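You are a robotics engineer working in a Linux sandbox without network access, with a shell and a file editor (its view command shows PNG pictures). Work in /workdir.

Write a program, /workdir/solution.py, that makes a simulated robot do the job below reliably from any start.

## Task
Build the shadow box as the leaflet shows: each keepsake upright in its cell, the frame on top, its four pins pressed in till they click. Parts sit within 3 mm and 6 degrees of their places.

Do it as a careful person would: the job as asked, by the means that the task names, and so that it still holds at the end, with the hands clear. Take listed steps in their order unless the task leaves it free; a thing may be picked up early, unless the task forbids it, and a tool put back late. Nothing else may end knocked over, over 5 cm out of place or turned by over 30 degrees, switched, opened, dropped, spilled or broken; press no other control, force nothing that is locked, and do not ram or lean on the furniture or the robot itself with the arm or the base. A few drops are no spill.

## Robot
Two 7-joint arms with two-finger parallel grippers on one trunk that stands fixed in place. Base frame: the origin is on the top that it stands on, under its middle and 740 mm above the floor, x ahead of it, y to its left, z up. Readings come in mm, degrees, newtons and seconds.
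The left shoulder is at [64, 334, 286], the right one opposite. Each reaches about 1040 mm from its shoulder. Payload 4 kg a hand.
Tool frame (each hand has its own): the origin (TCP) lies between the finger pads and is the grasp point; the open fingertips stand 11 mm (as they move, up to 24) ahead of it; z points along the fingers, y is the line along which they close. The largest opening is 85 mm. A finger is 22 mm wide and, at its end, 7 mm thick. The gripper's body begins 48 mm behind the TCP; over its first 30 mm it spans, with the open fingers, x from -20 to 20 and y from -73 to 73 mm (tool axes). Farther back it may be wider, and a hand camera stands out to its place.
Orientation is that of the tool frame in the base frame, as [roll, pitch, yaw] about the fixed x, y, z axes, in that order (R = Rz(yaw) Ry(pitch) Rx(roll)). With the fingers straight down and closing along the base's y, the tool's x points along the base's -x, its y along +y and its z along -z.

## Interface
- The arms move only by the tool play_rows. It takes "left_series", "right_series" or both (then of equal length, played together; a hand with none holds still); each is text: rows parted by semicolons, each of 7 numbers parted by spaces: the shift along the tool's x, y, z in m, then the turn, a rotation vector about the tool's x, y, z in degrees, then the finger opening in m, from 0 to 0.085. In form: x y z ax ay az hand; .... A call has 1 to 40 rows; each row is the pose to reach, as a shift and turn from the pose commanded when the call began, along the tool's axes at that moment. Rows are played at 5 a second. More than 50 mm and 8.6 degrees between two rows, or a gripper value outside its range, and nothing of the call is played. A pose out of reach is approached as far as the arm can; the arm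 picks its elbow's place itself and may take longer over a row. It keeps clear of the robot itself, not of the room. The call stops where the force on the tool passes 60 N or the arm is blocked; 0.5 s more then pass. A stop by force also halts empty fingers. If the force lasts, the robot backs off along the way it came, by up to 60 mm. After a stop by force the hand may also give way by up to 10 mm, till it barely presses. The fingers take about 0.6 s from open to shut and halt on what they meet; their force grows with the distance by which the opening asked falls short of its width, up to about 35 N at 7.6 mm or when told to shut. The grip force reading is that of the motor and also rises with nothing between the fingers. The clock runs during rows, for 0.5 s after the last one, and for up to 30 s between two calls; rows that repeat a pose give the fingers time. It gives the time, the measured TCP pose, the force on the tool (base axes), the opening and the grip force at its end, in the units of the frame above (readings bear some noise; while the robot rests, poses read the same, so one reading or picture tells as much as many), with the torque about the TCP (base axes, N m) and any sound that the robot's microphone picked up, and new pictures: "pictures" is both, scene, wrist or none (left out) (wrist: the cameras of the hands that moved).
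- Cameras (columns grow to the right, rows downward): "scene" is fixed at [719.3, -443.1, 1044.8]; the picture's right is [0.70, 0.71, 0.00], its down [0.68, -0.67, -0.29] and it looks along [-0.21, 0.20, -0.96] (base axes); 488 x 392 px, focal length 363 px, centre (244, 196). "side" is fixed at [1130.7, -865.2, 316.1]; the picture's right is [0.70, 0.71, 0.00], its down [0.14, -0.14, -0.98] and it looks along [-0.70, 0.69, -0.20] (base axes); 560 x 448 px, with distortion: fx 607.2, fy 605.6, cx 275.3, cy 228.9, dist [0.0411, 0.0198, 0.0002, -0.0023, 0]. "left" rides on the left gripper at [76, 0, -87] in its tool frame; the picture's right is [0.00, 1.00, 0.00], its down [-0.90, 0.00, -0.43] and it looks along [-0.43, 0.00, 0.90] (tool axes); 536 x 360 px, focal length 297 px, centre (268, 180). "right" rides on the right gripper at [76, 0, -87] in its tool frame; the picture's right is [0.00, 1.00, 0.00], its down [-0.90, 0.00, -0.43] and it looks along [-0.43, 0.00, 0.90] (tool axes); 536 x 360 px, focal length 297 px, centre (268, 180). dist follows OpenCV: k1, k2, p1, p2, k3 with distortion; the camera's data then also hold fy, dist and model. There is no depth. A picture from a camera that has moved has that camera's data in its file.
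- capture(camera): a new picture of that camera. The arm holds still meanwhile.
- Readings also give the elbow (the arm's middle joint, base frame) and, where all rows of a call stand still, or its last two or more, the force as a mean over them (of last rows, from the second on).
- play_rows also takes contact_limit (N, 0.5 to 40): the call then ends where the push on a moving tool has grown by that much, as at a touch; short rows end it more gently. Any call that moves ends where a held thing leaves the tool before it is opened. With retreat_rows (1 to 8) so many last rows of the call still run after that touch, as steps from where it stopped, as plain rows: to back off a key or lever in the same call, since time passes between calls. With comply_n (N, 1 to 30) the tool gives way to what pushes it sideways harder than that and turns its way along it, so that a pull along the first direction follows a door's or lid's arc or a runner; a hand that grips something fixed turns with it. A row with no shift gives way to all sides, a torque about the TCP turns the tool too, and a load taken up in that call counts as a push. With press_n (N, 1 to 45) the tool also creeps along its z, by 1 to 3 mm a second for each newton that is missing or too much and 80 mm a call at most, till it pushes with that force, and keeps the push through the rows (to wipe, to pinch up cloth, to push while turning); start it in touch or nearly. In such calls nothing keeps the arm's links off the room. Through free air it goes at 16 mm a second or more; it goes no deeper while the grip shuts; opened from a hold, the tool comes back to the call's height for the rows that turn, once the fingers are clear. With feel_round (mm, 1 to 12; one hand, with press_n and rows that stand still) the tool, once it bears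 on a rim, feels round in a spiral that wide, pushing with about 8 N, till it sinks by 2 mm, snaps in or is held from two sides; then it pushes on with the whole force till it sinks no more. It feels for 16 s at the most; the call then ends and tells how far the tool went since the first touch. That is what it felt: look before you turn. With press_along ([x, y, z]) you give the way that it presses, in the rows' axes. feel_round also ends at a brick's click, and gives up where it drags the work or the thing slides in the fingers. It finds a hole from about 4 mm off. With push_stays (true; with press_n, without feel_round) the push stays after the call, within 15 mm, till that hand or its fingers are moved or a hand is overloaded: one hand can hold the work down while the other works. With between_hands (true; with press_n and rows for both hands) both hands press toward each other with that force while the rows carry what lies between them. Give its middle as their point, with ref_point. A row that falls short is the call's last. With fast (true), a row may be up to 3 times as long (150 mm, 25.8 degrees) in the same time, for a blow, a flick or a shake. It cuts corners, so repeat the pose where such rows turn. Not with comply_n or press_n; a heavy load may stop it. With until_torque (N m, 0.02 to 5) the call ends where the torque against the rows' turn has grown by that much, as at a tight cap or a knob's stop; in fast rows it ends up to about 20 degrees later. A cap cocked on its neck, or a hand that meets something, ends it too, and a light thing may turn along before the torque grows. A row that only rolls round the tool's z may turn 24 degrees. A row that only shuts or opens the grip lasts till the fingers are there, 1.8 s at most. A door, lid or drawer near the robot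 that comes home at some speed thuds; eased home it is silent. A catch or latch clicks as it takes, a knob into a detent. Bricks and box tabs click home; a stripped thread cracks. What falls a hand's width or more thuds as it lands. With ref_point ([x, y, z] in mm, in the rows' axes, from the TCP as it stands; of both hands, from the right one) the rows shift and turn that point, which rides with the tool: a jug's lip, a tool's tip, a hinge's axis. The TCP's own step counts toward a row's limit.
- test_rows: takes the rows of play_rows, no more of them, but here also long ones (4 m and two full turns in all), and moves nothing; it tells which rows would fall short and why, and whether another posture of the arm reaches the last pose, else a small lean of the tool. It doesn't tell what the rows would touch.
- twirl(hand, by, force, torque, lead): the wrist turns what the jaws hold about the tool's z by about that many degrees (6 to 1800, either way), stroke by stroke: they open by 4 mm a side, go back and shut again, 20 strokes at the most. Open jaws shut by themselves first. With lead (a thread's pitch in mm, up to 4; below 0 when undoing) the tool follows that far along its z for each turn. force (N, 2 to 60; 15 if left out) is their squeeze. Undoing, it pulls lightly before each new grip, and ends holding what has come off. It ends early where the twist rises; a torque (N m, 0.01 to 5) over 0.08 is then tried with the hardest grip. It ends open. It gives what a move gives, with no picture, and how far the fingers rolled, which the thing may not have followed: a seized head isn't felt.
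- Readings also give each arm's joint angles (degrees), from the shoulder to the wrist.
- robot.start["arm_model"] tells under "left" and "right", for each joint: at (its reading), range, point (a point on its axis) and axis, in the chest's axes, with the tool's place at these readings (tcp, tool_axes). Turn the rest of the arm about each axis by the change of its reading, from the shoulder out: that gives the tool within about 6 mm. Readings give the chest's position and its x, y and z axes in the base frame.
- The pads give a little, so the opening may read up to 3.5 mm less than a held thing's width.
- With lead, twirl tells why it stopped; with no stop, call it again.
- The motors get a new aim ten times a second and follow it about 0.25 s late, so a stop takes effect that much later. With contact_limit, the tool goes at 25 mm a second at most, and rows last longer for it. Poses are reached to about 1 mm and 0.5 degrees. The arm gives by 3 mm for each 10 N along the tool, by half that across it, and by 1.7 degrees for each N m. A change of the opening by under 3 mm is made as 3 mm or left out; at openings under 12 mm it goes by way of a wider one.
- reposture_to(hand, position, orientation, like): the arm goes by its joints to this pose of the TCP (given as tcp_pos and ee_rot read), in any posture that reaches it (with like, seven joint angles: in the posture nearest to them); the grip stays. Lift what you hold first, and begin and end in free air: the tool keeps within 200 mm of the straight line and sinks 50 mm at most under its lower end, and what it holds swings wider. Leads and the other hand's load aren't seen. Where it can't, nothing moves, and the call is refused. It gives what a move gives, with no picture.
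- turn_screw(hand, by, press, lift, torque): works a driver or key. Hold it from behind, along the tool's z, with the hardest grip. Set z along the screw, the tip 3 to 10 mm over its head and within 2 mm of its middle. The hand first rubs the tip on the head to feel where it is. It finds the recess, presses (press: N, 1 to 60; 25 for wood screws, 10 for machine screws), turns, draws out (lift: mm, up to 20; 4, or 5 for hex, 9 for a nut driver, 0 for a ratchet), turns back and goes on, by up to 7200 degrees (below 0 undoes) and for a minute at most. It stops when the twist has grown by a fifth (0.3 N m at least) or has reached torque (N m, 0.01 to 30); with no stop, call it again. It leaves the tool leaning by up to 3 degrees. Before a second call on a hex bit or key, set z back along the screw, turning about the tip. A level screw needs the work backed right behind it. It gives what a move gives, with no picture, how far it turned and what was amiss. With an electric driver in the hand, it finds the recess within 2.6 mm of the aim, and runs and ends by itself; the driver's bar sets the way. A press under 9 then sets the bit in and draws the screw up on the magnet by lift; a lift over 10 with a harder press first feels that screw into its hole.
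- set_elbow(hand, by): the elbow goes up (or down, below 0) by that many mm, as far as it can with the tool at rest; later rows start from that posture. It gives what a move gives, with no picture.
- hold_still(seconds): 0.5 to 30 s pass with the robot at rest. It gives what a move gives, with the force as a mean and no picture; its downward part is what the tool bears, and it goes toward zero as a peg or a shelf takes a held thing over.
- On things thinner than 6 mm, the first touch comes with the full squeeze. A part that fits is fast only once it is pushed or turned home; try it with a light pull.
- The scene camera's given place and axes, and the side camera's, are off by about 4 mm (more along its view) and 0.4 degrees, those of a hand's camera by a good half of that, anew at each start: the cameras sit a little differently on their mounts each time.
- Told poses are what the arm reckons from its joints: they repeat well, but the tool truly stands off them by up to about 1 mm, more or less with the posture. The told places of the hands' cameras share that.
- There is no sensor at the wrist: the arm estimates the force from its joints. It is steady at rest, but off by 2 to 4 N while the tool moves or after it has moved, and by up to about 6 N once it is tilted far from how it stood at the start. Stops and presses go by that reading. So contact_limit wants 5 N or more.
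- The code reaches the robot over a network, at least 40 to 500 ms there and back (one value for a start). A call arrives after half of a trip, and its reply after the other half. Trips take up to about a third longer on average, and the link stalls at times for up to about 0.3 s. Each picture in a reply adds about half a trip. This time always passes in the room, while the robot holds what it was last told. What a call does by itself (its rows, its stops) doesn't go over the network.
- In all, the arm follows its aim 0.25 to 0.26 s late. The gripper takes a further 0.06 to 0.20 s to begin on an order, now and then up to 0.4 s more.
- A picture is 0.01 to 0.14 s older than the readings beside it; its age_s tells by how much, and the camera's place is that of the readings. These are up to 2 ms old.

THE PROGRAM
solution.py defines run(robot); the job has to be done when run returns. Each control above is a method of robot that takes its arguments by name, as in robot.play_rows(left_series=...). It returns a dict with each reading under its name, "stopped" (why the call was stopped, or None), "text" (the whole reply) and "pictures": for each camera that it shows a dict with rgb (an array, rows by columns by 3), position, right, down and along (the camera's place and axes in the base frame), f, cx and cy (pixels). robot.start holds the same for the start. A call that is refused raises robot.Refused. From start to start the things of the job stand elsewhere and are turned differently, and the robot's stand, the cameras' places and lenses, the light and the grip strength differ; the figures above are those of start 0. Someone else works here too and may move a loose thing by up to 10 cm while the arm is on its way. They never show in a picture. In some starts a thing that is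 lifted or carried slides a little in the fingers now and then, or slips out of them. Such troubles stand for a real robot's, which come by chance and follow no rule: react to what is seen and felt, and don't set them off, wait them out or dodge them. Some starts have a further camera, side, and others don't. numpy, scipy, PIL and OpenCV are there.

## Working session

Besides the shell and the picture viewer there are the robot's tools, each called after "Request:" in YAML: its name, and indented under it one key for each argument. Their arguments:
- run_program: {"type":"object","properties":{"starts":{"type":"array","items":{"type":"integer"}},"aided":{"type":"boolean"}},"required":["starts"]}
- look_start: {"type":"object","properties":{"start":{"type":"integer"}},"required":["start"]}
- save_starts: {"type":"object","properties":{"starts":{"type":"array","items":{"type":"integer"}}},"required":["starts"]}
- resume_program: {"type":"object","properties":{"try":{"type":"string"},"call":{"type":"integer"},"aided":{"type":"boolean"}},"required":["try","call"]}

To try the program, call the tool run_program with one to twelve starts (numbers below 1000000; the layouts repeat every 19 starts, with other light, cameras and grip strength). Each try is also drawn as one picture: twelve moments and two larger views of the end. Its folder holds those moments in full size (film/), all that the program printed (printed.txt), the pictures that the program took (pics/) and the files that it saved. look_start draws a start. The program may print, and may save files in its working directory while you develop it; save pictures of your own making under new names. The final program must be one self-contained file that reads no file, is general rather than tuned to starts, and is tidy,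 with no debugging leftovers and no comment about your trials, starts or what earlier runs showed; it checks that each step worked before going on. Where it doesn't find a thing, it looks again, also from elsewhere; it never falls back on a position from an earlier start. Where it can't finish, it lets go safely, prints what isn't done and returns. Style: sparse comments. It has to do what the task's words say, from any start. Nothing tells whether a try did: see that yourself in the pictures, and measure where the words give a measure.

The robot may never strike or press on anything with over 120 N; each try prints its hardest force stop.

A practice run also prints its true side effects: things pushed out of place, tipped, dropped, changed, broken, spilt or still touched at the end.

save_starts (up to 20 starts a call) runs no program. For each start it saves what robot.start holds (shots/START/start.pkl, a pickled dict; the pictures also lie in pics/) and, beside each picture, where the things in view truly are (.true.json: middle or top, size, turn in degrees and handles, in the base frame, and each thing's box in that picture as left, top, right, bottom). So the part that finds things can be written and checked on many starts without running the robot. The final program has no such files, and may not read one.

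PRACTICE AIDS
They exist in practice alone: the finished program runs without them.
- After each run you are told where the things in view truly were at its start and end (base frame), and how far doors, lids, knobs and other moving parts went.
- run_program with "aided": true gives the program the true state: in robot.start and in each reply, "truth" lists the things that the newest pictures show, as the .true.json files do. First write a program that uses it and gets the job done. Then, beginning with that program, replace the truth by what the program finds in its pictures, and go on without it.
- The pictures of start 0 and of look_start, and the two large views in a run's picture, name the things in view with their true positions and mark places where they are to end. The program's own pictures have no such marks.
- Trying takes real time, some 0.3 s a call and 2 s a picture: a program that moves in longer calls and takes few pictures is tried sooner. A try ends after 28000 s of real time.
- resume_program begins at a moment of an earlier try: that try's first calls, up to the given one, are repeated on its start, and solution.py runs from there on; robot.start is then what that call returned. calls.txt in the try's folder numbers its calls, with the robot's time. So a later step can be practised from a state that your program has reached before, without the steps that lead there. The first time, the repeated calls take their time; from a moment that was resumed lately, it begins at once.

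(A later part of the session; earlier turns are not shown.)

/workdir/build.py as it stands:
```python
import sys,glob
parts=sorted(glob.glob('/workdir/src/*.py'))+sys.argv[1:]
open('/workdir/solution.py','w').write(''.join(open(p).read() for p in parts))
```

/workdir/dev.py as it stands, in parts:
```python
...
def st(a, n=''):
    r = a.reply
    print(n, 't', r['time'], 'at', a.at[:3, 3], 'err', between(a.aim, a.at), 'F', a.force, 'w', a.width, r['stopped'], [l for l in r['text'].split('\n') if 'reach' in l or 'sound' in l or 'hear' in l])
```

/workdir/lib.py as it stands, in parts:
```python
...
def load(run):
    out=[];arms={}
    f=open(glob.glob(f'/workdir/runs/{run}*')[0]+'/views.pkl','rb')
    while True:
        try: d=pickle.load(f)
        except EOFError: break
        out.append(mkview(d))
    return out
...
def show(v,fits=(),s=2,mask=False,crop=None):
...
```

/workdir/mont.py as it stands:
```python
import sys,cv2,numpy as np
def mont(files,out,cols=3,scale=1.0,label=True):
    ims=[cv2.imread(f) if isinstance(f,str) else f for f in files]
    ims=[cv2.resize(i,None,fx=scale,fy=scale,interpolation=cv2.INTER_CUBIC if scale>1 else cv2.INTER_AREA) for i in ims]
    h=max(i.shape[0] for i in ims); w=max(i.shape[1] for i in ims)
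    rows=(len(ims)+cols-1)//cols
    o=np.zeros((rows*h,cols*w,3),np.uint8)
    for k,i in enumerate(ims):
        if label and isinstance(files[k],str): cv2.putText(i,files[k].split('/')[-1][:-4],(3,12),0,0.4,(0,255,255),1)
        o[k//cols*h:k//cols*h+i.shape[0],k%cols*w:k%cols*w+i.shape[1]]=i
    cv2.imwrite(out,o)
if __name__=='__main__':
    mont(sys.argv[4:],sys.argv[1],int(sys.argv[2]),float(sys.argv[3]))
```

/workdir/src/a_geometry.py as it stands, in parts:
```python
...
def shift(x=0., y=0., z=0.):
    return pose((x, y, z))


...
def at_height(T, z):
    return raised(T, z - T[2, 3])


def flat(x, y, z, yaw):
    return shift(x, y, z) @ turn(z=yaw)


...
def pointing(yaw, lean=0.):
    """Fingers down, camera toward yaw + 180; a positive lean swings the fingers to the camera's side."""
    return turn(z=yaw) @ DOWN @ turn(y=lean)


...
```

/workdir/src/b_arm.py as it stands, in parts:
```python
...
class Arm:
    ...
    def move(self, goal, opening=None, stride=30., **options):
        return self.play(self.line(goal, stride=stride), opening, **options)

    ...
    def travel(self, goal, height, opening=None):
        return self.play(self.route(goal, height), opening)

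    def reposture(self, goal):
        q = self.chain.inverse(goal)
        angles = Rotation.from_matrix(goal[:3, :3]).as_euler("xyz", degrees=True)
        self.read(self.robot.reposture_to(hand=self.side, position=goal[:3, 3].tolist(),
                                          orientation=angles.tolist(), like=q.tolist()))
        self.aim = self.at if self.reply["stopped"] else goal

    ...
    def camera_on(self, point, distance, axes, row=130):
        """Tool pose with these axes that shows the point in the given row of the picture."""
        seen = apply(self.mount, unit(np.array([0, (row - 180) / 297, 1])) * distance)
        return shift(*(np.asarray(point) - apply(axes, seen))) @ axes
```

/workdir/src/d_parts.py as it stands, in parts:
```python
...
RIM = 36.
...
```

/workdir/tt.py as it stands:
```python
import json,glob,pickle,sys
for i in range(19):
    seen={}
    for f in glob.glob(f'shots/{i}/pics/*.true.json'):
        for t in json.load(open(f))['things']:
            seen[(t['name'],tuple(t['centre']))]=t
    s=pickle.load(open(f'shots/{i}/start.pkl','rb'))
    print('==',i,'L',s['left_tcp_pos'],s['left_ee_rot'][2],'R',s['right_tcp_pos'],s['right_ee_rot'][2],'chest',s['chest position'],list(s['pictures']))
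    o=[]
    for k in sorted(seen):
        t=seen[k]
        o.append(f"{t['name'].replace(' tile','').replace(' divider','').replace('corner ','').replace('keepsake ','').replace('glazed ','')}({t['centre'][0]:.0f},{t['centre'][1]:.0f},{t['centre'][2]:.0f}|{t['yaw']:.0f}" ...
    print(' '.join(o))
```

```bash
cd /workdir; cat runs/008_start0/calls.txt; cat runs/008_start0/printed.txt | cut -c1-260; ls runs/008_start0 runs/009_start0; cat runs/009_start0/printed.txt | cut -c1-400; python3 tt.py | head -60
```

```text
1 1.6 s play_rows
2 9.2 s reposture_to
3 16.1 s reposture_to
4 17.7 s play_rows
5 17.8 s capture
6 21.0 s play_rows
7 21.0 s capture
8 26.3 s play_rows
9 26.3 s capture
10 30.1 s play_rows
11 30.3 s capture
12 35.2 s play_rows
13 38.8 s play_rows
14 41.3 s play_rows
15 41.4 s capture
16 45.0 s play_rows
17 45.1 s capture
18 48.3 s play_rows
19 52.0 s play_rows
20 57.0 s play_rows
21 58.7 s play_rows
22 65.9 s play_rows
23 66.8 s play_rows
24 69.5 s play_rows
25 74.2 s play_rows
26 75.1 s play_rows
27 78.9 s play_rows
28 81.2 s play_rows
29 81.9 s play_rows
30 86.2 s play_rows
31 86.3 s capture
32 88.0 s play_rows
33 89.7 s play_rows
34 91.8 s play_rows
35 94.2 s play_rows
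36 96.5 s play_rows
37 96.6 s capture
38 97.9 s play_rows
39 97.9 s capture
40 99.4 s play_rows
41 104.9 s play_rows
42 107.6 s play_rows
43 107.7 s capture
44 109.5 s play_rows
45 111.2 s play_rows
46 114.0 s play_rows
47 114.0 s capture
48 115.6 s play_rows
49 117.2 s play_rows
50 119.5 s play_rows
51 121.8 s play_rows
52 124.4 s play_rows
53 124.5 s capture
54 125.9 s play_rows
55 126.0 s capture
56 127.4 s play_rows
57 133.0 s play_rows
58 136.6 s play_rows
59 136.6 s capture
60 138.1 s play_rows
61 140.0 s play_rows
62 142.0 s play_rows
63 142.1 s capture
64 143.6 s play_rows
65 145.2 s play_rows
66 146.7 s play_rows
67 149.1 s play_rows
68 153.1 s play_rows
69 153.2 s capture
70 154.4 s play_rows
71 154.5 s capture
72 155.9 s play_rows
73 161.4 s play_rows
74 162.8 s play_rows
75 162.9 s capture
76 164.3 s play_rows
77 166.1 s play_rows
78 169.7 s play_rows
79 169.7 s capture
80 171.2 s play_rows
81 172.8 s play_rows
82 174.4 s play_rows
83 176.8 s play_rows
84 180.8 s play_rows
85 180.8 s capture
86 182.1 s play_rows
87 182.2 s capture
88 183.6 s play_rows
89 189.2 s play_rows
90 190.5 s play_rows
91 190.6 s capture
92 192.0 s play_rows
93 193.8 s play_rows
94 197.1 s play_rows
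95 197.2 s capture
[ 508.14 -191.72   35.96    0.3     0.01] [-1.66  1.56 -3.77 -0.01  0.45 -0.14]
 t 41.3 at [ 449.9 -181.   400.5] err [-0.16  0.18 -0.15 -0.09  0.   -0.05] F [ 0.9  2.1 -1.6] w 85.3 None []
rim height 6.199999999999999 [0.8 1.4 1. ]
glass height 15.399999999999999 [0.8 0.4 1.7]
holder height 30.9 [-0.1  1.6  1.3]
[ 745.73 -306.14   29.97   -0.08    0.  ] 0.55942416
at t 89.7 at [ 741.5 -307.2   42.3] err [-0.69  1.07 -1.08  0.03 -0.2   0.2 ] F [1.2 0.4 1.1] w 15.8 None []
gripped t 91.8 at [ 742.3 -307.2   42.6] err [ 0.16  1.07 -1.09  0.13 -0.1   0.2 ] F [0.7 1.6 1.8] w 2.9 None []
lifted t 94.2 at [ 741.7 -307.7   92.5] err [-0.43  1.57 -1.2   0.03 -0.1   0.2 ] F [ 0.5 -0.6 -0.3] w 2.9 None []
in hand [-0.62 -0.76 -0.07  0.    0.03 -0.16] 0.9420108
case [ 0.53 -0.04 -0.4  -0.01  0.02 -0.03] 1.0
over t 97.9 at [ 505.8 -218.1   76.4] err [-0.14  0.51 -0.21 -0.11 -0.11  0.02] F [ 0.4 -0.4  0.2] w 2.9 None []
off [-0.22 -0.53  2.14 -0.09  0.11 -0.05]
pressed t 99.4 at [ 506.5 -218.7   75. ] err [ 1.23  1.11 -1.95 -0.01  0.79  0.02] F [-0.6  1.   3.9] w 2.9 None []
off [ 0.67 -1.11  0.79 -0.   -0.79 -0.02]
wiggled t 104.9 at [ 506.5 -218.4   75. ] err [ 1.23  0.81 -1.94 -0.14  0.69  0.11] F [1.  2.2 4.3] w 2.9 None []
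off [ 0.65 -0.84  0.78 -0.09 -0.69 -0.15]
down t 107.6 at [ 505.4 -218.7   61.8] err [-0. -0. -0.  0.  0. -0.] F [-0.4  2.1  1.5] w 2.9 stopped in row 10 (right hand): the force on the tool changed by as much as was asked; the commanded pose now lies on the row's line, as far along as the tool got []
off [ -0.51  -1.13 -12.44  -0.09  -0.39  -0.05]
[ 745.78 -339.56   29.97   -0.05    0.  ] 0.73857176
at t 117.2 at [ 742.3 -339.1   40.1] err [-0.74 -0.45  1.24  0.05 -0.5   0.14] F [0.5 1.1 1.2] w 15.5 None []
gripped t 119.5 at [ 742.6 -339.6   40.2] err [-0.42  0.05  1.25  0.15 -0.4   0.14] F [0.3 0.1 3.1] w 2.9 None []
lifted t 121.8 at [ 742.6 -339.8   89.7] err [-0.6   0.25  1.72  0.05 -0.5   0.14] F [ 0.8  0.2 -0.8] w 2.9 None []
in hand [-0.87  0.25 -0.05  0.    0.02 -0.08] 0.98
case [ 0.97 -0.15  0.28 -0.01 -0.    0.19] 1.0
over t 125.9 at [ 508.  -166.6   73.9] err [ 0.73 -0.11  0.49  0.11 -0.51  0.28] F [ 0.5 -0.2 -0.2] w 2.9 None []
off [ 0.77  0.13  1.76  0.2   0.51 -0.22]
pressed t 127.4 at [ 507.5 -166.2   71.8] err [ 0.73 -0.52 -0.99  0.08 -0.01  0.37] F [-1.7  1.2  4.6] w 2.9 None []
off [ 0.36  0.53 -0.32  0.2   0.01 -0.32]
wiggled t 133.0 at [ 507.4 -167.    70.2] err [ 0.1   0.29  0.48  0.11 -0.41  0.28] F [2.3 2.7 0.6] w 2.9 None []
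off [ 0.18 -0.26 -1.93  0.2   0.41 -0.22]
down t 136.6 at [ 508.  -166.5   41.9] err [ 1.08 -0.21 -0.44  0.11 -0.11  0.27] F [-1.8  1.   3. ] w 2.9 None []
off [  0.85   0.24 -30.22   0.2    0.11  -0.22]
[ 746.   -273.02   30.     -0.07    0.  ] 0.67271227
at t 145.2 at [ 742.6 -273.5   39.3] err [-0.95  0.48  2.05 -0.04 -0.3   0.12] F [1.6 0.8 0. ] w 15.8 None []
gripped t 146.7 at [ 742.6 -273.5   39.5] err [-0.88  0.48  1.87 -0.04 -0.3   0.12] F [1.8 0.8 0.3] w 2.9 None []
lifted t 149.1 at [ 743.1 -273.1   90.1] err [-0.21  0.08  1.47 -0.04 -0.3   0.12] F [ 0.6  1.1 -0.5] w 2.9 None []
in hand [ 0.09 -0.2   0.02 -0.   -0.   -0.11] 0.7561452
case [ 1.65  0.07 -0.01  0.06  0.02 -0.24] 0.99224806
over t 154.4 at [ 481.8 -188.9   72.2] err [ 0.02 -0.29  1.21 -0.34 -0.34 -0.08] F [0.9 3.6 1.4] w 2.9 None []
off [ 0.37  0.23  0.85 -0.35  0.34 -0.04]
pressed t 155.9 at [ 482.1 -188.5   71.9] err [ 0.72 -0.59 -1.94 -0.31  0.06  0.11] F [0.  2.7 7.7] w 2.9 None []
off [ 0.03  0.53  0.57 -0.25 -0.06 -0.21]
wiggled t 161.4 at [ 481.9 -188.3   71.7] err [ 0.46 -0.39 -1.82 -0.21 -0.04  0.11] F [-0.5  2.1  4.8] w 2.9 None []
off [-0.18  0.35  0.37 -0.16  0.04 -0.17]
down t 162.8 at [ 482.  -188.2   71.7] err [ 0. -0. -0.  0.  0.  0.] F [0.9 0.9 1.4] w 2.9 stopped in row 4 (right hand): the force on the tool changed by as much as was asked; the commanded pose now lies on the row's line, as far along as the tool got []
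off [-0.25  0.48  0.38  0.03 -0.16 -0.2 ]
[ 743.87 -239.87   30.     -0.14    0.  ] 0.83732307
at t 172.8 at [ 740.5 -239.3   38.9] err [-1.06 -0.56  2.44  0.35 -0.6   0.15] F [ 1.   1.2 -0.4] w 15.8 None []
gripped t 174.4 at [ 740.5 -239.2   39.2] err [-0.96 -0.66  2.16  0.11 -0.2  -0.04] F [1.1 0.9 1.6] w 2.9 None []
lifted t 176.8 at [ 740.9 -239.8   89.8] err [-0.38 -0.06  1.73  0.11 -0.2  -0.04] F [1.3 1.  0.8] w 2.9 None []
in hand [ 2.39  0.92  0.01 -0.   -0.01 -0.17] 0.6439577
case [-0.01 -0.1  -0.19  0.    0.02  0.06] 1.0
over t 182.1 at [ 541.5 -180.9   81.2] err [-2.   -1.05 -9.63 -0.16  0.26  0.29] F [-0.4  6.6 19. ] w 3.2 None []
off [-5.11  0.97 10.41 -0.05 -0.26 -0.33]
pressed t 183.6 at [ 541.6 -182.1   81.4] err [  0.38  -1.14 -12.7    0.01   0.16   0.1 ] F [-1.9  4.3 25.3] w 2.9 None []
off [-3.92  1.1  10.6   0.05 -0.16 -0.1 ]
wiggled t 189.2 at [ 542.2 -183.3   81.2] err [  1.44  -1.73 -12.11   0.01  -0.14   0.1 ] F [-2.1  2.5 26.8] w 3.2 None []
off [-2.77  1.69 10.37  0.05  0.14 -0.09]
down t 190.5 at [ 541.8 -183.1   81.4] err [ 0.  0. -0.  0.  0.  0.] F [-0.2  1.5  1.8] w 2.9 stopped in row 4 (right hand): the force on the tool changed by as much as was asked; the commanded pose now lies on the row's line, as far along as the tool got []
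off [-2.94  1.28 10.59  0.05 -0.06 -0.19]
runs/008_start0:
Lat.pkl
calls.txt
film
film.png
pics
printed.txt
solution.py
views.pkl

runs/009_start0:
calls.txt
film
film.png
pics
printed.txt
solution.py
time: 65.9
left_tcp_pos: [305.7, 296.5, 374.7]
left_ee_rot: [179.0, 2.3, 4.0]
left_force: [0.9, 0.8, -0.5]
left_moment: [-0.03, 0.07, 0.02]
left_grip_width: 85.3
left_grip_force: 0.1
left_joint angles: [18.0, -7.9, 10.3, 101.2, -0.1, 88.6, -11.9]
left_elbow: [8.1, 353.1, 703.0]
right_tcp_pos: [536.7, -246.5, 30.2]
right_ee_rot: [-179.5, -1.0, 11.2]
right_force: [0.8, 1.4, 1.0]
right_moment: [0.03, 0.18, 0.15]
right_grip_width: 0.0
right_grip_force: 28.1
right_joint angles: [7.0, 43.7, -3.7, 99.4, 3.5, 36.0, -1.4]
right_elbow: [349.1, -300.1, 590.0]
right joints allow a turn about the tool's z of: [230.0, -230.0]
chest position: [0.1, 0.0, 286.0]
chest axes: [[1.0, 0.0, 0.0], [0.0, 1.0, 0.0], [0.0, 0.0, 1.0]]
stops so far: 1
stopped in row 33 (right hand): the force on the tool changed by as much as was asked; the commanded pose now lies on the row's line, as far along as the tool got
== 0 L [375.6, -22.6, 256.4] 180.0 R [423.7, -434.8, 299.8] -180.0 chest [0.1, 0.0, 286.0] ['scene', 'right', 'left', 'side']
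boat(150,-320,17|105|t15) bottle(196,47,10|-98) compass(163,-128,17|-1) pin(142,-74,15|168|t90) frame(737,-95,20|-7) heart(333,-282,18|2) house(242,-296,18|-141) case(508,-192,18|0) lighthouse(239,-167,19|-72) long(746,-340,17|0) long(746,-307,17|0) photo(333,-205,17|-3) short(746,-274,17|0|t180) short(746,-241,17|0|t180) spool(130,-228,20|-99) star(349,-108,17|-5)
== 1 L [376.4, -10.9, 247.1] 180.0 R [407.6, -360.4, 304.5] 179.9 chest [0.1, -0.1, 285.9] ['scene', 'right', 'left', 'side']
boat(161,-321,15|-164|t13) bottle(298,-128,18|-2) compass(231,-104,17|-93) pin(172,-79,15|-133|t90) frame(782,-101,20|-100) heart(383,-282,18|2) house(298,-282,18|1) case(560,-181,18|91) lighthouse(298,-205,19|-3) long(778,-347,17|-3) long(779,-314,17|-3) photo(409,-200,17|167) short(781,-281,17|-3|t180) short(782,-248,17|-3|t180) spool(153,-220,16|-91|t11) star(399,-105,17|-150)
== 2 L [543.3, -1.4, 280.2] 180.0 R [368.0, -460.4, 326.7] -180.0 chest [-0.0, -0.0, 285.8] ['scene', 'right', 'left', 'side']
boat(163,-282,18|3) bottle(181,17,10|-6) compass(116,-83,15|39|t12) pin(112,-220,6|-160|t90) frame(749,-118,20|2) heart(329,-305,18|-169) house(247,-320,18|38|t14) case(515,-172,18|-82) lighthouse(248,-205,19|-3) long(756,-295,17|2) long(758,-328,17|2) photo(333,-205,17|-3) short(754,-229,17|2|t180) short(755,-262,17|2|t180) spool(163,-205,20|0) star(333,-128,17|0)
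== 3 L [372.4, -52.7, 255.8] -180.0 R [385.1, -383.3, 308.3] -179.9 chest [-0.0, -0.1, 285.9] ['scene', 'right', 'left', 'side']
boat(163,-282,18|3) bottle(152,10,10|28) compass(113,-130,15|41|t11) pin(193,-129,14|-35|t90) frame(749,-95,20|-1) heart(335,-316,18|1) house(248,-282,18|1) case(497,-237,18|-7) lighthouse(248,-205,19|-3) long(747,-343,17|0) long(747,-310,17|0) photo(333,-205,17|-3) short(747,-277,17|0|t180) short(747,-244,17|0|t180) spool(163,-205,20|0) star(333,-128,17|0)
== 4 L [543.0, -27.5, 296.1] 180.0 R [486.8, -536.8, 307.9] -180.0 chest [0.2, -0.2, 285.8] ['scene', 'right', 'left', 'side']
boat(177,-282,18|97) bottle(195,38,10|129) compass(147,-110,17|-112) pin(217,-76,15|33|t90) frame(740,-108,20|-1) heart(342,-300,18|28) house(248,-282,18|1) case(494,-288,18|0) lighthouse(248,-205,19|-3) long(736,-318,17|-1) long(736,-285,17|-1) photo(333,-205,17|-3) short(737,-252,17|-1|t180) short(737,-219,17|-1|t180) spool(163,-205,20|0) star(503,-97,9|-178)
== 5 L [373.5, -45.6, 348.9] -180.0 R [440.5, -418.9, 275.8] 180.0 chest [0.2, 0.1, 285.8] ['scene', 'right', 'left', 'side']
boat(165,-299,18|103) bottle(248,-128,18|-2) compass(138,-103,17|-22) pin(182,-238,15|-174|t90) frame(747,-118,20|1) heart(333,-282,18|2) house(248,-282,18|1) case(496,-219,18|-1) lighthouse(248,-205,19|-3) long(750,-295,17|1) long(751,-328,17|1) photo(333,-205,17|-3) short(749,-229,17|1|t180) short(750,-262,17|1|t180) spool(117,-198,19|38|t12) star(333,-128,17|0)
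== 6 L [542.8, 16.0, 312.8] 179.9 R [536.0, -482.3, 285.5] 180.0 chest [0.0, 0.0, 286.0] ['scene', 'right', 'left', 'side']
boat(191,-311,18|-146) bottle(297,30,10|70) compass(274,-107,17|112) pin(223,-52,27|-90) frame(785,-121,20|0) heart(383,-282,18|2) house(298,-282,18|1) case(555,-192,18|0) lighthouse(298,-205,19|-3) long(785,-331,17|0) long(785,-298,17|0) photo(409,-203,17|-97) short(785,-265,17|0|t180) short(785,-232,17|0|t180) spool(193,-168,20|180) star(414,-114,17|106)
== 7 L [542.5, 31.1, 295.1] 180.0 R [500.2, -410.9, 295.5] -179.9 chest [-0.0, 0.0, 285.9] ['scene', 'right', 'left', 'side']
boat(165,-293,16|51|t12) bottle(190,20,10|-96) compass(286,-117,17|-38) pin(154,-88,7|88|t90) frame(795,-107,20|-1) heart(376,-319,17|-148|t14) house(298,-282,18|1) case(548,-195,18|-1) lighthouse(298,-205,19|-3) long(792,-317,17|-1) long(793,-284,17|-1) photo(383,-205,17|-3) short(793,-251,17|-1|t180) short(794,-218,17|-1|t180) spool(213,-205,20|0) star(383,-128,17|0)
== 8 L [542.7, -27.6, 320.9] 180.0 R [459.1, -596.4, 284.3] 179.9 chest [-0.1, 0.1, 285.8] ['scene', 'right', 'left', 'side']
boat(156,-320,17|-69|t14) bottle(248,-128,18|-2) compass(127,-122,17|-111) pin(195,-157,15|-56|t90) frame(733,-120,20|1) heart(340,-316,18|-57) house(248,-282,18|1) case(502,-207,18|0) lighthouse(248,-205,19|-3) long(737,-330,17|1) long(737,-297,17|1) photo(333,-205,17|-3) short(735,-231,17|1|t180) short(736,-264,17|1|t180) spool(137,-237,20|154) star(333,-128,17|0)
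== 9 L [542.5, -26.9, 351.8] 179.9 R [431.2, -585.6, 348.1] 180.0 chest [0.1, 0.1, 285.8] ['scene', 'right', 'left', 'side']
boat(163,-282,18|3) bottle(248,-128,18|-2) compass(109,-102,14|163|t10) pin(186,-108,15|176|t90) frame(748,-110,20|2) heart(333,-282,18|2) house(238,-310,18|-111) case(495,-182,18|0) lighthouse(248,-205,19|-3) long(754,-286,17|2) long(755,-319,17|2) photo(333,-205,17|-3) short(752,-221,17|2|t180) short(753,-254,17|2|t180) spool(137,-215,20|173) star(333,-128,17|0)
== 10 L [543.2, -17.8, 300.6] 180.0 R [447.9, -409.7, 258.7] 180.0 chest [-0.3, 0.0, 285.9] ['scene', 'right', 'left', 'side']
boat(170,-310,17|-41|t13) bottle(166,-25,16|-22|t14) compass(177,-126,17|118) pin(225,-191,15|56|t90) frame(796,-129,20|0) heart(383,-258,18|116) house(292,-307,18|106) case(558,-199,18|2) lighthouse(298,-205,19|-3) long(796,-339,17|0) long(796,-306,17|0) photo(405,-173,17|176) short(796,-273,17|0|t180) short(796,-240,17|0|t180) spool(283,-128,20|-137) star(408,-109,17|2)
== 11 L [543.4, -7.8, 314.4] -180.0 R [414.7, -470.0, 263.1] 180.0 chest [0.1, -0.1, 285.9] ['scene', 'right', 'left', 'side']
boat(163,-282,18|3) bottle(248,-128,18|-2) compass(112,-105,15|57|t11) pin(183,-107,15|-110|t90) frame(748,-129,20|-2) heart(333,-282,18|2) house(248,-282,18|1) case(505,-208,18|100) lighthouse(248,-205,19|-3) long(739,-339,17|-2) long(741,-306,17|-2) photo(333,-205,17|-3) short(742,-273,17|-2|t180) short(744,-240,17|-2|t180) spool(163,-205,20|0) star(333,-128,17|0)
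== 12 L [539.9, -60.3, 313.5] -180.0 R [426.9, -459.4, 345.6] 180.0 chest [0.0, -0.2, 285.6] ['scene', 'right', 'left', 'side']
boat(163,-282,18|3) bottle(236,45,10|83) compass(163,-128,17|-1) pin(136,52,7|-110|t90) frame(752,-101,20|-14) heart(345,-307,18|80) house(248,-282,18|1) case(505,-192,18|0) lighthouse(248,-205,19|-3) long(746,-339,17|0) long(746,-306,17|0) photo(351,-174,17|128) short(746,-273,17|0|t180) short(746,-240,17|0|t180) spool(163,-205,20|0) star(439,-56,9|-87)
== 13 L [544.0, 18.0, 346.6] -179.9 R [393.5, -488.4, 318.1] -180.0 chest [0.0, -0.2, 285.7] ['scene', 'right', 'left', 'side']
boat(155,-295,18|30) bottle(209,47,10|-91) compass(105,-78,14|24|t9) pin(168,-84,15|-102|t90) frame(741,-121,20|3) heart(333,-282,18|2) house(248,-282,18|1) case(497,-186,18|-4) lighthouse(248,-205,19|-3) long(750,-298,17|3) long(752,-331,17|3) photo(333,-205,17|-3) short(747,-232,17|3|t180) short(749,-265,17|3|t180) spool(163,-205,20|0) star(333,-128,17|0)
== 14 L [374.5, 31.2, 277.1] -180.0 R [444.9, -558.2, 348.7] 179.9 chest [0.1, 0.1, 285.8] ['scene', 'right', 'left', 'side']
boat(163,-282,18|3) bottle(170,28,10|102) compass(227,-131,17|-49) pin(173,-52,27|-90) frame(745,-91,20|7) heart(333,-282,18|2) house(248,-282,18|1) case(518,-219,18|90) lighthouse(248,-205,19|-3) long(748,-326,17|0) long(748,-293,17|0) photo(333,-205,17|-3) short(748,-260,17|0|t180) short(748,-227,17|0|t180) spool(118,-198,19|-154|t13) star(333,-128,17|0)
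== 15 L [376.7, 2.4, 265.3] 179.9 R [449.8, -466.5, 326.7] -180.0 chest [0.0, 0.0, 285.7] ['scene', 'right', 'left', 'side']
boat(163,-282,18|3) bottle(226,29,10|173) compass(163,-128,17|-1) pin(221,-74,14|-121|t90) frame(749,-105,20|-4) heart(355,-320,17|-25|t14) house(248,-282,18|1) case(505,-192,18|0) lighthouse(248,-205,19|-3) long(735,-314,17|-4) long(737,-281,17|-4) photo(328,-169,17|-53) short(740,-248,17|-4|t180) short(742,-215,17|-4|t180) spool(163,-205,20|0) star(441,-56,9|-45)
== 16 L [376.2, -4.4, 249.7] -180.0 R [456.4, -529.6, 270.3] -180.0 chest [0.1, 0.1, 285.7] ['scene', 'right', 'left', 'side']
boat(192,-304,18|-64) bottle(310,5,10|-103) compass(266,-115,17|-31) pin(168,-72,9|176|t101) frame(793,-108,20|0) heart(383,-282,18|2) house(310,-307,18|93) case(563,-182,18|-2) lighthouse(298,-205,19|-3) long(792,-318,17|0) long(792,-285,17|0) photo(407,-205,17|-176) short(792,-252,17|0|t180) short(792,-219,17|0|t180) spool(213,-205,20|0) star(402,-76,19|19|t5)
== 17 L [543.6, -2.9, 331.6] 180.0 R [461.8, -594.3, 276.6] 180.0 chest [0.0, -0.1, 285.9] ['scene', 'right', 'left', 'side']
boat(179,-303,18|-32) bottle(252,-119,18|-1) compass(167,-120,17|0) pin(197,-68,14|-136|t90) frame(742,-107,20|-22) heart(363,-261,18|90) house(254,-273,18|2) case(505,-192,18|0) lighthouse(253,-196,19|-2) long(746,-339,17|0) long(746,-306,17|0) photo(338,-195,17|-2) short(746,-273,17|0|t180) short(746,-240,17|0|t180) spool(108,-211,17|157|t9) star(337,-118,17|1)
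== 18 L [541.9, -38.0, 294.4] -180.0 R [426.9, -448.2, 261.9] 179.9 chest [-0.0, -0.1, 285.7] ['scene', 'right', 'left', 'side']
boat(178,-317,18|176) bottle(296,-98,18|8) compass(156,-105,17|-71) pin(211,-79,15|-180|t90) frame(740,-136,20|2) heart(333,-282,18|2) house(248,-282,18|1) case(502,-246,18|102) lighthouse(259,-202,19|-108) long(747,-313,17|2) long(748,-346,17|2) photo(337,-168,17|-87) short(744,-247,17|2|t180) short(745,-280,17|2|t180) spool(173,-215,20|112) star(475,-59,9|137)
```

View /workdir/start0/pics/000_scene.png

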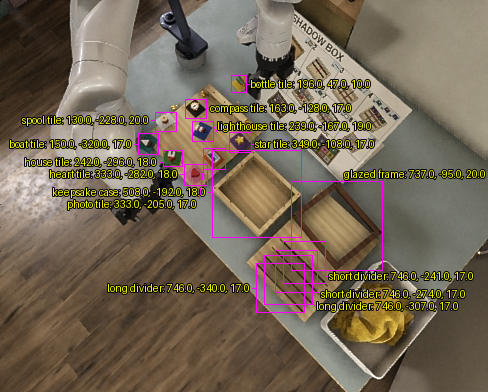

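```bash
cd /workdir; sed -n '/^# ---- dev/,$p' runs/008_start0/solution.py
```

```text
# ---- dev
import pickle
np.set_printoptions(precision=2, suppress=True, linewidth=200)
LOG = []
def info(T): return np.round([*T[:3, 3], yaw_of(T), tilt_of(T)], 2)
def keep(name, view):
    LOG.append(dict(name=name, rgb=view.rgb.astype(np.uint8), told=view.told, f=view.f, side=view.arm and view.arm.side,
        mount=view.arm and view.arm.mount, corr=view.arm and view.arm.correction, width=view.arm and view.arm.width))
    pickle.dump(LOG[-1], open('views.pkl', 'ab'))
    return view
def st(a, n=''):
    r = a.reply
    print(n, 't', r['time'], 'at', a.at[:3, 3], 'err', between(a.aim, a.at), 'F', a.force, 'w', a.width, r['stopped'], [l for l in r['text'].split('\n') if 'reach' in l or 'sound' in l or 'hear' in l])
def touch(R, x, y, z0, name):
    R.travel(shift(x, y, z0 + 24) @ pointing(180), 100, 0)
    R.move(at_height(R.aim, 20), stride=1.5, contact_limit=6); print(name, 'height', R.at[2, 3] - 24.1, R.force)
    R.move(raised(R.aim, 30))
def run(robot):
    L, R = Arm(robot, 'left'), Arm(robot, 'right')
    L.move(at_height(L.aim, 380)); L.reposture(shift(330, 300, 380) @ pointing(180))
    R.reposture(shift(500, -250, 330) @ pointing(180))
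    case = flat(508, -192, RIM, 0)
    cv = []
    for yaw, lean, d in ((180, 10, 240), (270, 0, 220), (90, 0, 220), (200, -15, 200)):
        R.travel(R.camera_on(case[:3, 3], d, pointing(yaw, lean), 140), 0); cv.append(keep('cal', R.look()))
    case = calibrate(R, CASE, cv, case); print(info(case), between(np.eye(4), R.correction))
    R.travel(shift(500, -400, 300) @ pointing(90, -50), 0)
    L.travel(shift(450, -100, 300) @ pointing(90), 380, 30)
    R.move(R.camera_on((450, -100, 330), 200, pointing(90, -60), 130)); st(R); keep('finger', R.look()); pickle.dump(L.at, open('Lat.pkl', 'wb'))
    L.move(shift(450, -100, 300) @ pointing(180), 30); keep('finger', R.look()); pickle.dump(L.at, open('Lat.pkl', 'ab'))
    R.move(shift(500, -400, 300) @ pointing(90, -50))
    L.travel(shift(330, 300, 380) @ pointing(180), 380, 85)
    R.travel(shift(500, -250, 250) @ pointing(180), 0)
    touch(R, 508, -192 - 81, 50, 'rim')
    touch(R, 700, -100, 40, 'glass')
    touch(R, 270, -52, 40, 'holder')
    for part, y, slot in ((LONG, -307, shift(0, -GROOVE_Y)), (LONG, -340, shift(0, GROOVE_Y)), (SHORT, -274, shift(-GROOVE_X) @ turn(z=90)), (SHORT, -241, shift(GROOVE_X) @ turn(z=90))):
        D = flat(746, y, 30, 0)
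        R.travel(R.camera_on(D[:3, 3], 190, pointing(180, 20), 160), 100, 85); v = keep('div', R.look())
        f = Fit(part, [v], D, [5, 5, .1, .1, .1, 2], (5, 3, 2, 2)); D = f.pose; print(info(D), f.share)
        G = shift(5, 0, -11) @ pointing(180, 20) @ shift(z=-24)
        R.travel(raised(D @ G, 25), 0, 16); R.move(D @ G, stride=6); st(R, 'at')
        R.grip(0); st(R, 'gripped')
        held = inv(R.at) @ D
        R.move(raised(R.aim, 50), stride=6); st(R, 'lifted')
        if part is SHORT: slot = slot @ turn(z=180)
        target = case @ slot @ shift(z=26)
        R.travel(target @ shift(-10, 0, 6) @ inv(held), 100); v = keep('hover', R.look())
        part.shows = 26
        f = Fit(part, [v], v.tool @ held, [3, .5, .3, .1, .2, .3], (5, 3, 2, 2)); print('in hand', between(v.tool @ held, f.pose), f.share); held = inv(v.tool) @ f.pose
        part.shows = 18
        v.hide(apply(f.pose, prism(rectangle(part.length, 3), -26, 0)))
        f = Fit(CASE, [v], case, [3, 3, 1, .05, .05, 2]); print('case', between(case, f.pose), f.share); case = f.pose
        target = case @ slot @ shift(z=26)
        R.move(raised(target, 2) @ inv(held), stride=4); st(R, 'over'); print('off', between(target, R.at @ held))
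        keep('over', R.look())
        base = target @ shift(z=-1.5)
        R.move(base @ inv(held), stride=1); st(R, 'pressed'); print('off', between(target, R.at @ held))
        if R.force[2] > 3:
            R.play([base @ shift(0.4 * np.cos(a / 2), (0.4 + a / 25) * np.sin(a)) @ inv(held) for a in np.arange(24) * np.pi / 4] + [base @ inv(held)]); st(R, 'wiggled'); print('off', between(target, R.at @ held))
        R.move(target @ shift(z=-31) @ inv(held), stride=2, contact_limit=10); st(R, 'down'); print('off', between(target, R.at @ held))
        keep('down', R.look())
        R.grip(16); R.move(raised(R.aim, 60), stride=10)
    R.travel(R.camera_on(case[:3, 3], 200, pointing(180, 10), 140), 0, 85); keep('end', R.look())
```

```bash
cd /workdir; cat >> dev.py <<'EOF'
_read = Arm.read
def _traced(self, reply):
    _read(self, reply)
    self.ncall = getattr(self, 'ncall', 0) + 1
    extra = [l for l in reply['text'].split('\n') if l.split(':')[0].replace('left_', '').replace('right_', '') not in
             ('time', 'tcp_pos', 'ee_rot', 'force', 'moment', 'grip_width', 'grip_force', 'joint angles', 'elbow', 'chest position', 'chest axes', 'stops so far') and 'joints allow' not in l]
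    open('trace.txt', 'a').write(f"{reply['time']} {self.side} at {self.at[:3,3]} rot {reply[self.side+'_ee_rot']} q {self.q} F {self.force} w {self.width} {extra}\n")
Arm.read = _traced
EOF
cat > exp.py <<'EOF'
def run(robot):
    L, R = Arm(robot, 'left'), Arm(robot, 'right')
    L.move(at_height(L.aim, 380)); st(L); L.reposture(shift(330, 300, 380) @ pointing(180)); st(L); print(L.reply['text'])
    R.reposture(shift(500, -250, 330) @ pointing(180)); st(R)
    case = flat(508, -192, RIM, 0)
    for yaw, lean, d in ((180, 10, 240), (270, 0, 220), (90, 0, 220), (200, -15, 200)):
        R.travel(R.camera_on(case[:3, 3], d, pointing(yaw, lean), 140), 0); st(R)
    R.travel(shift(500, -400, 300) @ pointing(90, -50), 0); st(R)
    L.travel(shift(450, -100, 300) @ pointing(90), 380, 30); st(L)
    R.move(R.camera_on((450, -100, 330), 200, pointing(90, -60), 130)); st(R)
    L.move(shift(450, -100, 300) @ pointing(180), 30); st(L)
    R.move(shift(500, -400, 300) @ pointing(90, -50)); st(R)
    L.travel(shift(330, 300, 380) @ pointing(180), 380, 85); st(L)
    R.travel(shift(500, -250, 250) @ pointing(180), 0); st(R)
    R.travel(shift(508, -273, 74) @ pointing(180), 100, 0); st(R)
EOF
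python3 build.py dev.py exp.py
```

```text
(no output)
```

Request:
run_program:
  starts: [0]

```text
start 0: the program ran to its end; ended at 57 s after 15 calls; force stops 0; side effects: none; picture: runs/010_start0/film.png
truly, at the start (base frame, mm): keepsake case middle [508.0, -192.0, 18.0], turned 0.0 degrees; lighthouse tile middle [239.0, -167.0, 19.0], turned -72.0 degrees; star tile middle [349.0, -108.0, 17.0], turned -5.0 degrees; boat tile middle [150.0, -320.0, 17.0], turned 105.0 degrees; compass tile middle [163.0, -128.0, 17.0], turned -1.0 degrees; heart tile middle [333.0, -282.0, 18.0], turned 2.0 degrees; bottle tile middle [196.0, 47.0, 10.0], turned -98.0 degrees; house tile middle [242.0, -296.0, 18.0], turned -141.0 degrees; photo tile middle [333.0, -205.0, 17.0], turned -3.0 degrees; spool tile middle [130.0, -228.0, 20.0], turned -99.0 degrees; long divider middle [746.0, -340.0, 17.0], turned 0.0 degrees; short divider middle [746.0, -274.0, 17.0], turned 0.0 degrees; long divider middle [746.0, -307.0, 17.0], turned 0.0 degrees; short divider middle [746.0, -241.0, 17.0], turned 0.0 degrees; glazed frame middle [737.0, -95.0, 20.0], turned -7.0 degrees; corner pin middle [142.0, -74.0, 15.0], turned 168.0 degrees
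truly, at the end (base frame, mm): keepsake case middle [508.0, -192.0, 18.0], turned 0.0 degrees; lighthouse tile middle [239.0, -167.0, 19.0], turned -72.0 degrees; star tile middle [349.0, -108.0, 17.0], turned -5.0 degrees; boat tile middle [150.0, -320.0, 17.0], turned 105.0 degrees; compass tile middle [163.0, -128.0, 17.0], turned -1.0 degrees; heart tile middle [333.0, -282.0, 18.0], turned 2.0 degrees; bottle tile middle [196.0, 47.0, 10.0], turned -98.0 degrees; house tile middle [242.0, -296.0, 18.0], turned -141.0 degrees; photo tile middle [333.0, -205.0, 17.0], turned -3.0 degrees; spool tile middle [130.0, -228.0, 20.0], turned -99.0 degrees; long divider middle [746.0, -340.0, 17.0], turned 0.0 degrees; short divider middle [746.0, -274.0, 17.0], turned 0.0 degrees; long divider middle [746.0, -307.0, 17.0], turned 0.0 degrees; short divider middle [746.0, -241.0, 17.0], turned 0.0 degrees; glazed frame middle [737.0, -95.0, 20.0], turned -7.0 degrees; corner pin middle [142.0, -74.0, 15.0], turned 168.0 degrees
 t 1.6 at [375.5 -21.6 380.1] err [ 0.1  1.  -0.1  0.1  0.  -0. ] F [ 1.6 -0.2 -0.9] w 85.3 None []
 t 9.2 at [329.6 299.9 380.3] err [-0.4  0.1 -0.3  0.  -0.  -0. ] F [ 1.3 -0.7 -0.9] w 85.3 None []
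time: 9.2
left_tcp_pos: [329.6, 299.9, 380.3]
left_ee_rot: [-180.0, 0.0, 0.0]
left_force: [1.3, -0.7, -0.9]
left_moment: [0.09, 0.06, -0.01]
left_grip_width: 85.3
left_grip_force: 0.1
left_joint angles: [6.4, -5.8, 0.2, 98.5, 0.1, 87.3, -6.2]
left_elbow: [18.1, 340.0, 704.0]
right_tcp_pos: [423.8, -434.8, 299.8]
right_ee_rot: [180.0, 0.0, -180.0]
right_force: [0.3, 0.2, 0.0]
right_moment: [-0.03, 0.07, 0.01]
right_grip_width: 85.3
right_grip_force: 0.2
right_joint angles: [41.7, 25.4, 84.3, 97.7, -25.6, 80.6, -133.5]
right_elbow: [206.1, -215.0, 663.1]
chest position: [0.1, 0.0, 286.0]
chest axes: [[1.0, 0.0, 0.0], [0.0, 1.0, 0.0], [0.0, 0.0, 1.0]]
 t 16.1 at [ 500.1 -249.9  329.9] err [ 0.1 -0.1  0.1 -0.1 -0.1  0.1] F [-0.6  0.6  0.9] w 85.3 None []
 t 17.7 at [ 481.7 -192.2  175.1] err [ 0.13  0.29 -0.13  0.08 -0.3   0.1 ] F [2.  0.9 0.6] w 85.3 None []
 t 20.9 at [ 507.5 -200.1  158.4] err [-0.12 -0.42 -0.02  0.1   0.1  -0.2 ] F [ 2.2  1.3 -0.8] w 85.3 None []
 t 26.0 at [ 508.1 -184.4  159.1] err [ 0.38 -0.02 -0.72 -0.   -0.    0.3 ] F [1.2 0.3 1.5] w 85.3 None []
 t 29.8 at [ 520.2 -187.4  139.5] err [-0.1  -0.08 -0.01 -0.15 -0.1  -0.19] F [1.2 0.6 0.7] w 85.3 None []
 t 34.6 at [ 499.7 -400.   300.6] err [-0.46  0.3  -0.39  0.1  -0.    0.  ] F [ 1.2  1.6 -0.4] w 85.3 None []
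 t 38.2 at [ 449.6 -100.5  300.2] err [ 0.5  0.4 -0.2 -0.1 -0.1  0.1] F [ 0.8 -0.7 -1.3] w 29.9 None []
 t 40.7 at [ 449.7 -180.9  400.6] err [-0.3   0.38 -0.12 -0.07 -0.   -0.1 ] F [ 1.1  1.8 -1. ] w 85.3 None []
 t 44.4 at [ 414.8 -127.   298.4] err [ 0.  0.  0. -0.  0. -0.] F [ 3.1 -0.4 -0.7] w 29.9 stopped in row 13 (left hand): the arm was blocked (hand on the other arm); the commanded pose is now the measured one []
 t 46.9 at [ 550.5 -375.7  298.9] err [-14.78 -50.5   19.32  -7.71  -1.    -8.58] F [-0.5  1.7  0.5] w 85.3 None []
 t 50.7 at [310.3 296.1 377.2] err [-19.7    3.9    2.8   -0.64  -1.68  -2.81] F [ 0.5  0.9 -1.9] w 85.3 None []
 t 54.8 at [ 522.6 -227.3  250.9] err [ 22.6  -22.7   -0.9    0.74   1.44 -11.21] F [0.5 1.  0.2] w 85.3 None []
 t 56.6 at [ 539.4 -245.6   74.8] err [ 31.4  -27.4   -0.8    0.72   1.14 -11.21] F [0.7 1.3 0.9] w 0.0 None []
```

```bash
cd /workdir
cat > t1.py <<'EOF'
from lib import *
V=load('008'); print([(i,v.name) for i,v in enumerate(V)])
mont([show(V[i],s=1) for i in (6,7,8,13,14,15)],'v/a.png',3,1)
import pickle
s=pickle.load(open('shots/0/start.pkl','rb')); print(s['arm_model']['left']['range'], list(s.keys()))
EOF
python3 t1.py
```

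```text
[(0, 'cal'), (1, 'cal'), (2, 'cal'), (3, 'cal'), (4, 'finger'), (5, 'finger'), (6, 'div'), (7, 'hover'), (8, 'over'), (9, 'down'), (10, 'div'), (11, 'hover'), (12, 'over'), (13, 'down'), (14, 'div'), (15, 'hover'), (16, 'over'), (17, 'down'), (18, 'div'), (19, 'hover'), (20, 'over'), (21, 'down'), (22, 'end')]
[[-175.0, 175.0], [-126.0, 126.0], [-175.0, 175.0], [2.0, 145.0], [-175.0, 175.0], [-117.0, 117.0], [-175.0, 175.0]] ['stopped', 'text', 'time', 'left_tcp_pos', 'left_ee_rot', 'left_force', 'left_moment', 'left_grip_width', 'left_grip_force', 'left_joint angles', 'left_elbow', 'right_tcp_pos', 'right_ee_rot', 'right_force', 'right_moment', 'right_grip_width', 'right_grip_force', 'right_joint angles', 'right_elbow', 'chest position', 'chest axes', 'pictures', 'arm_model']
```

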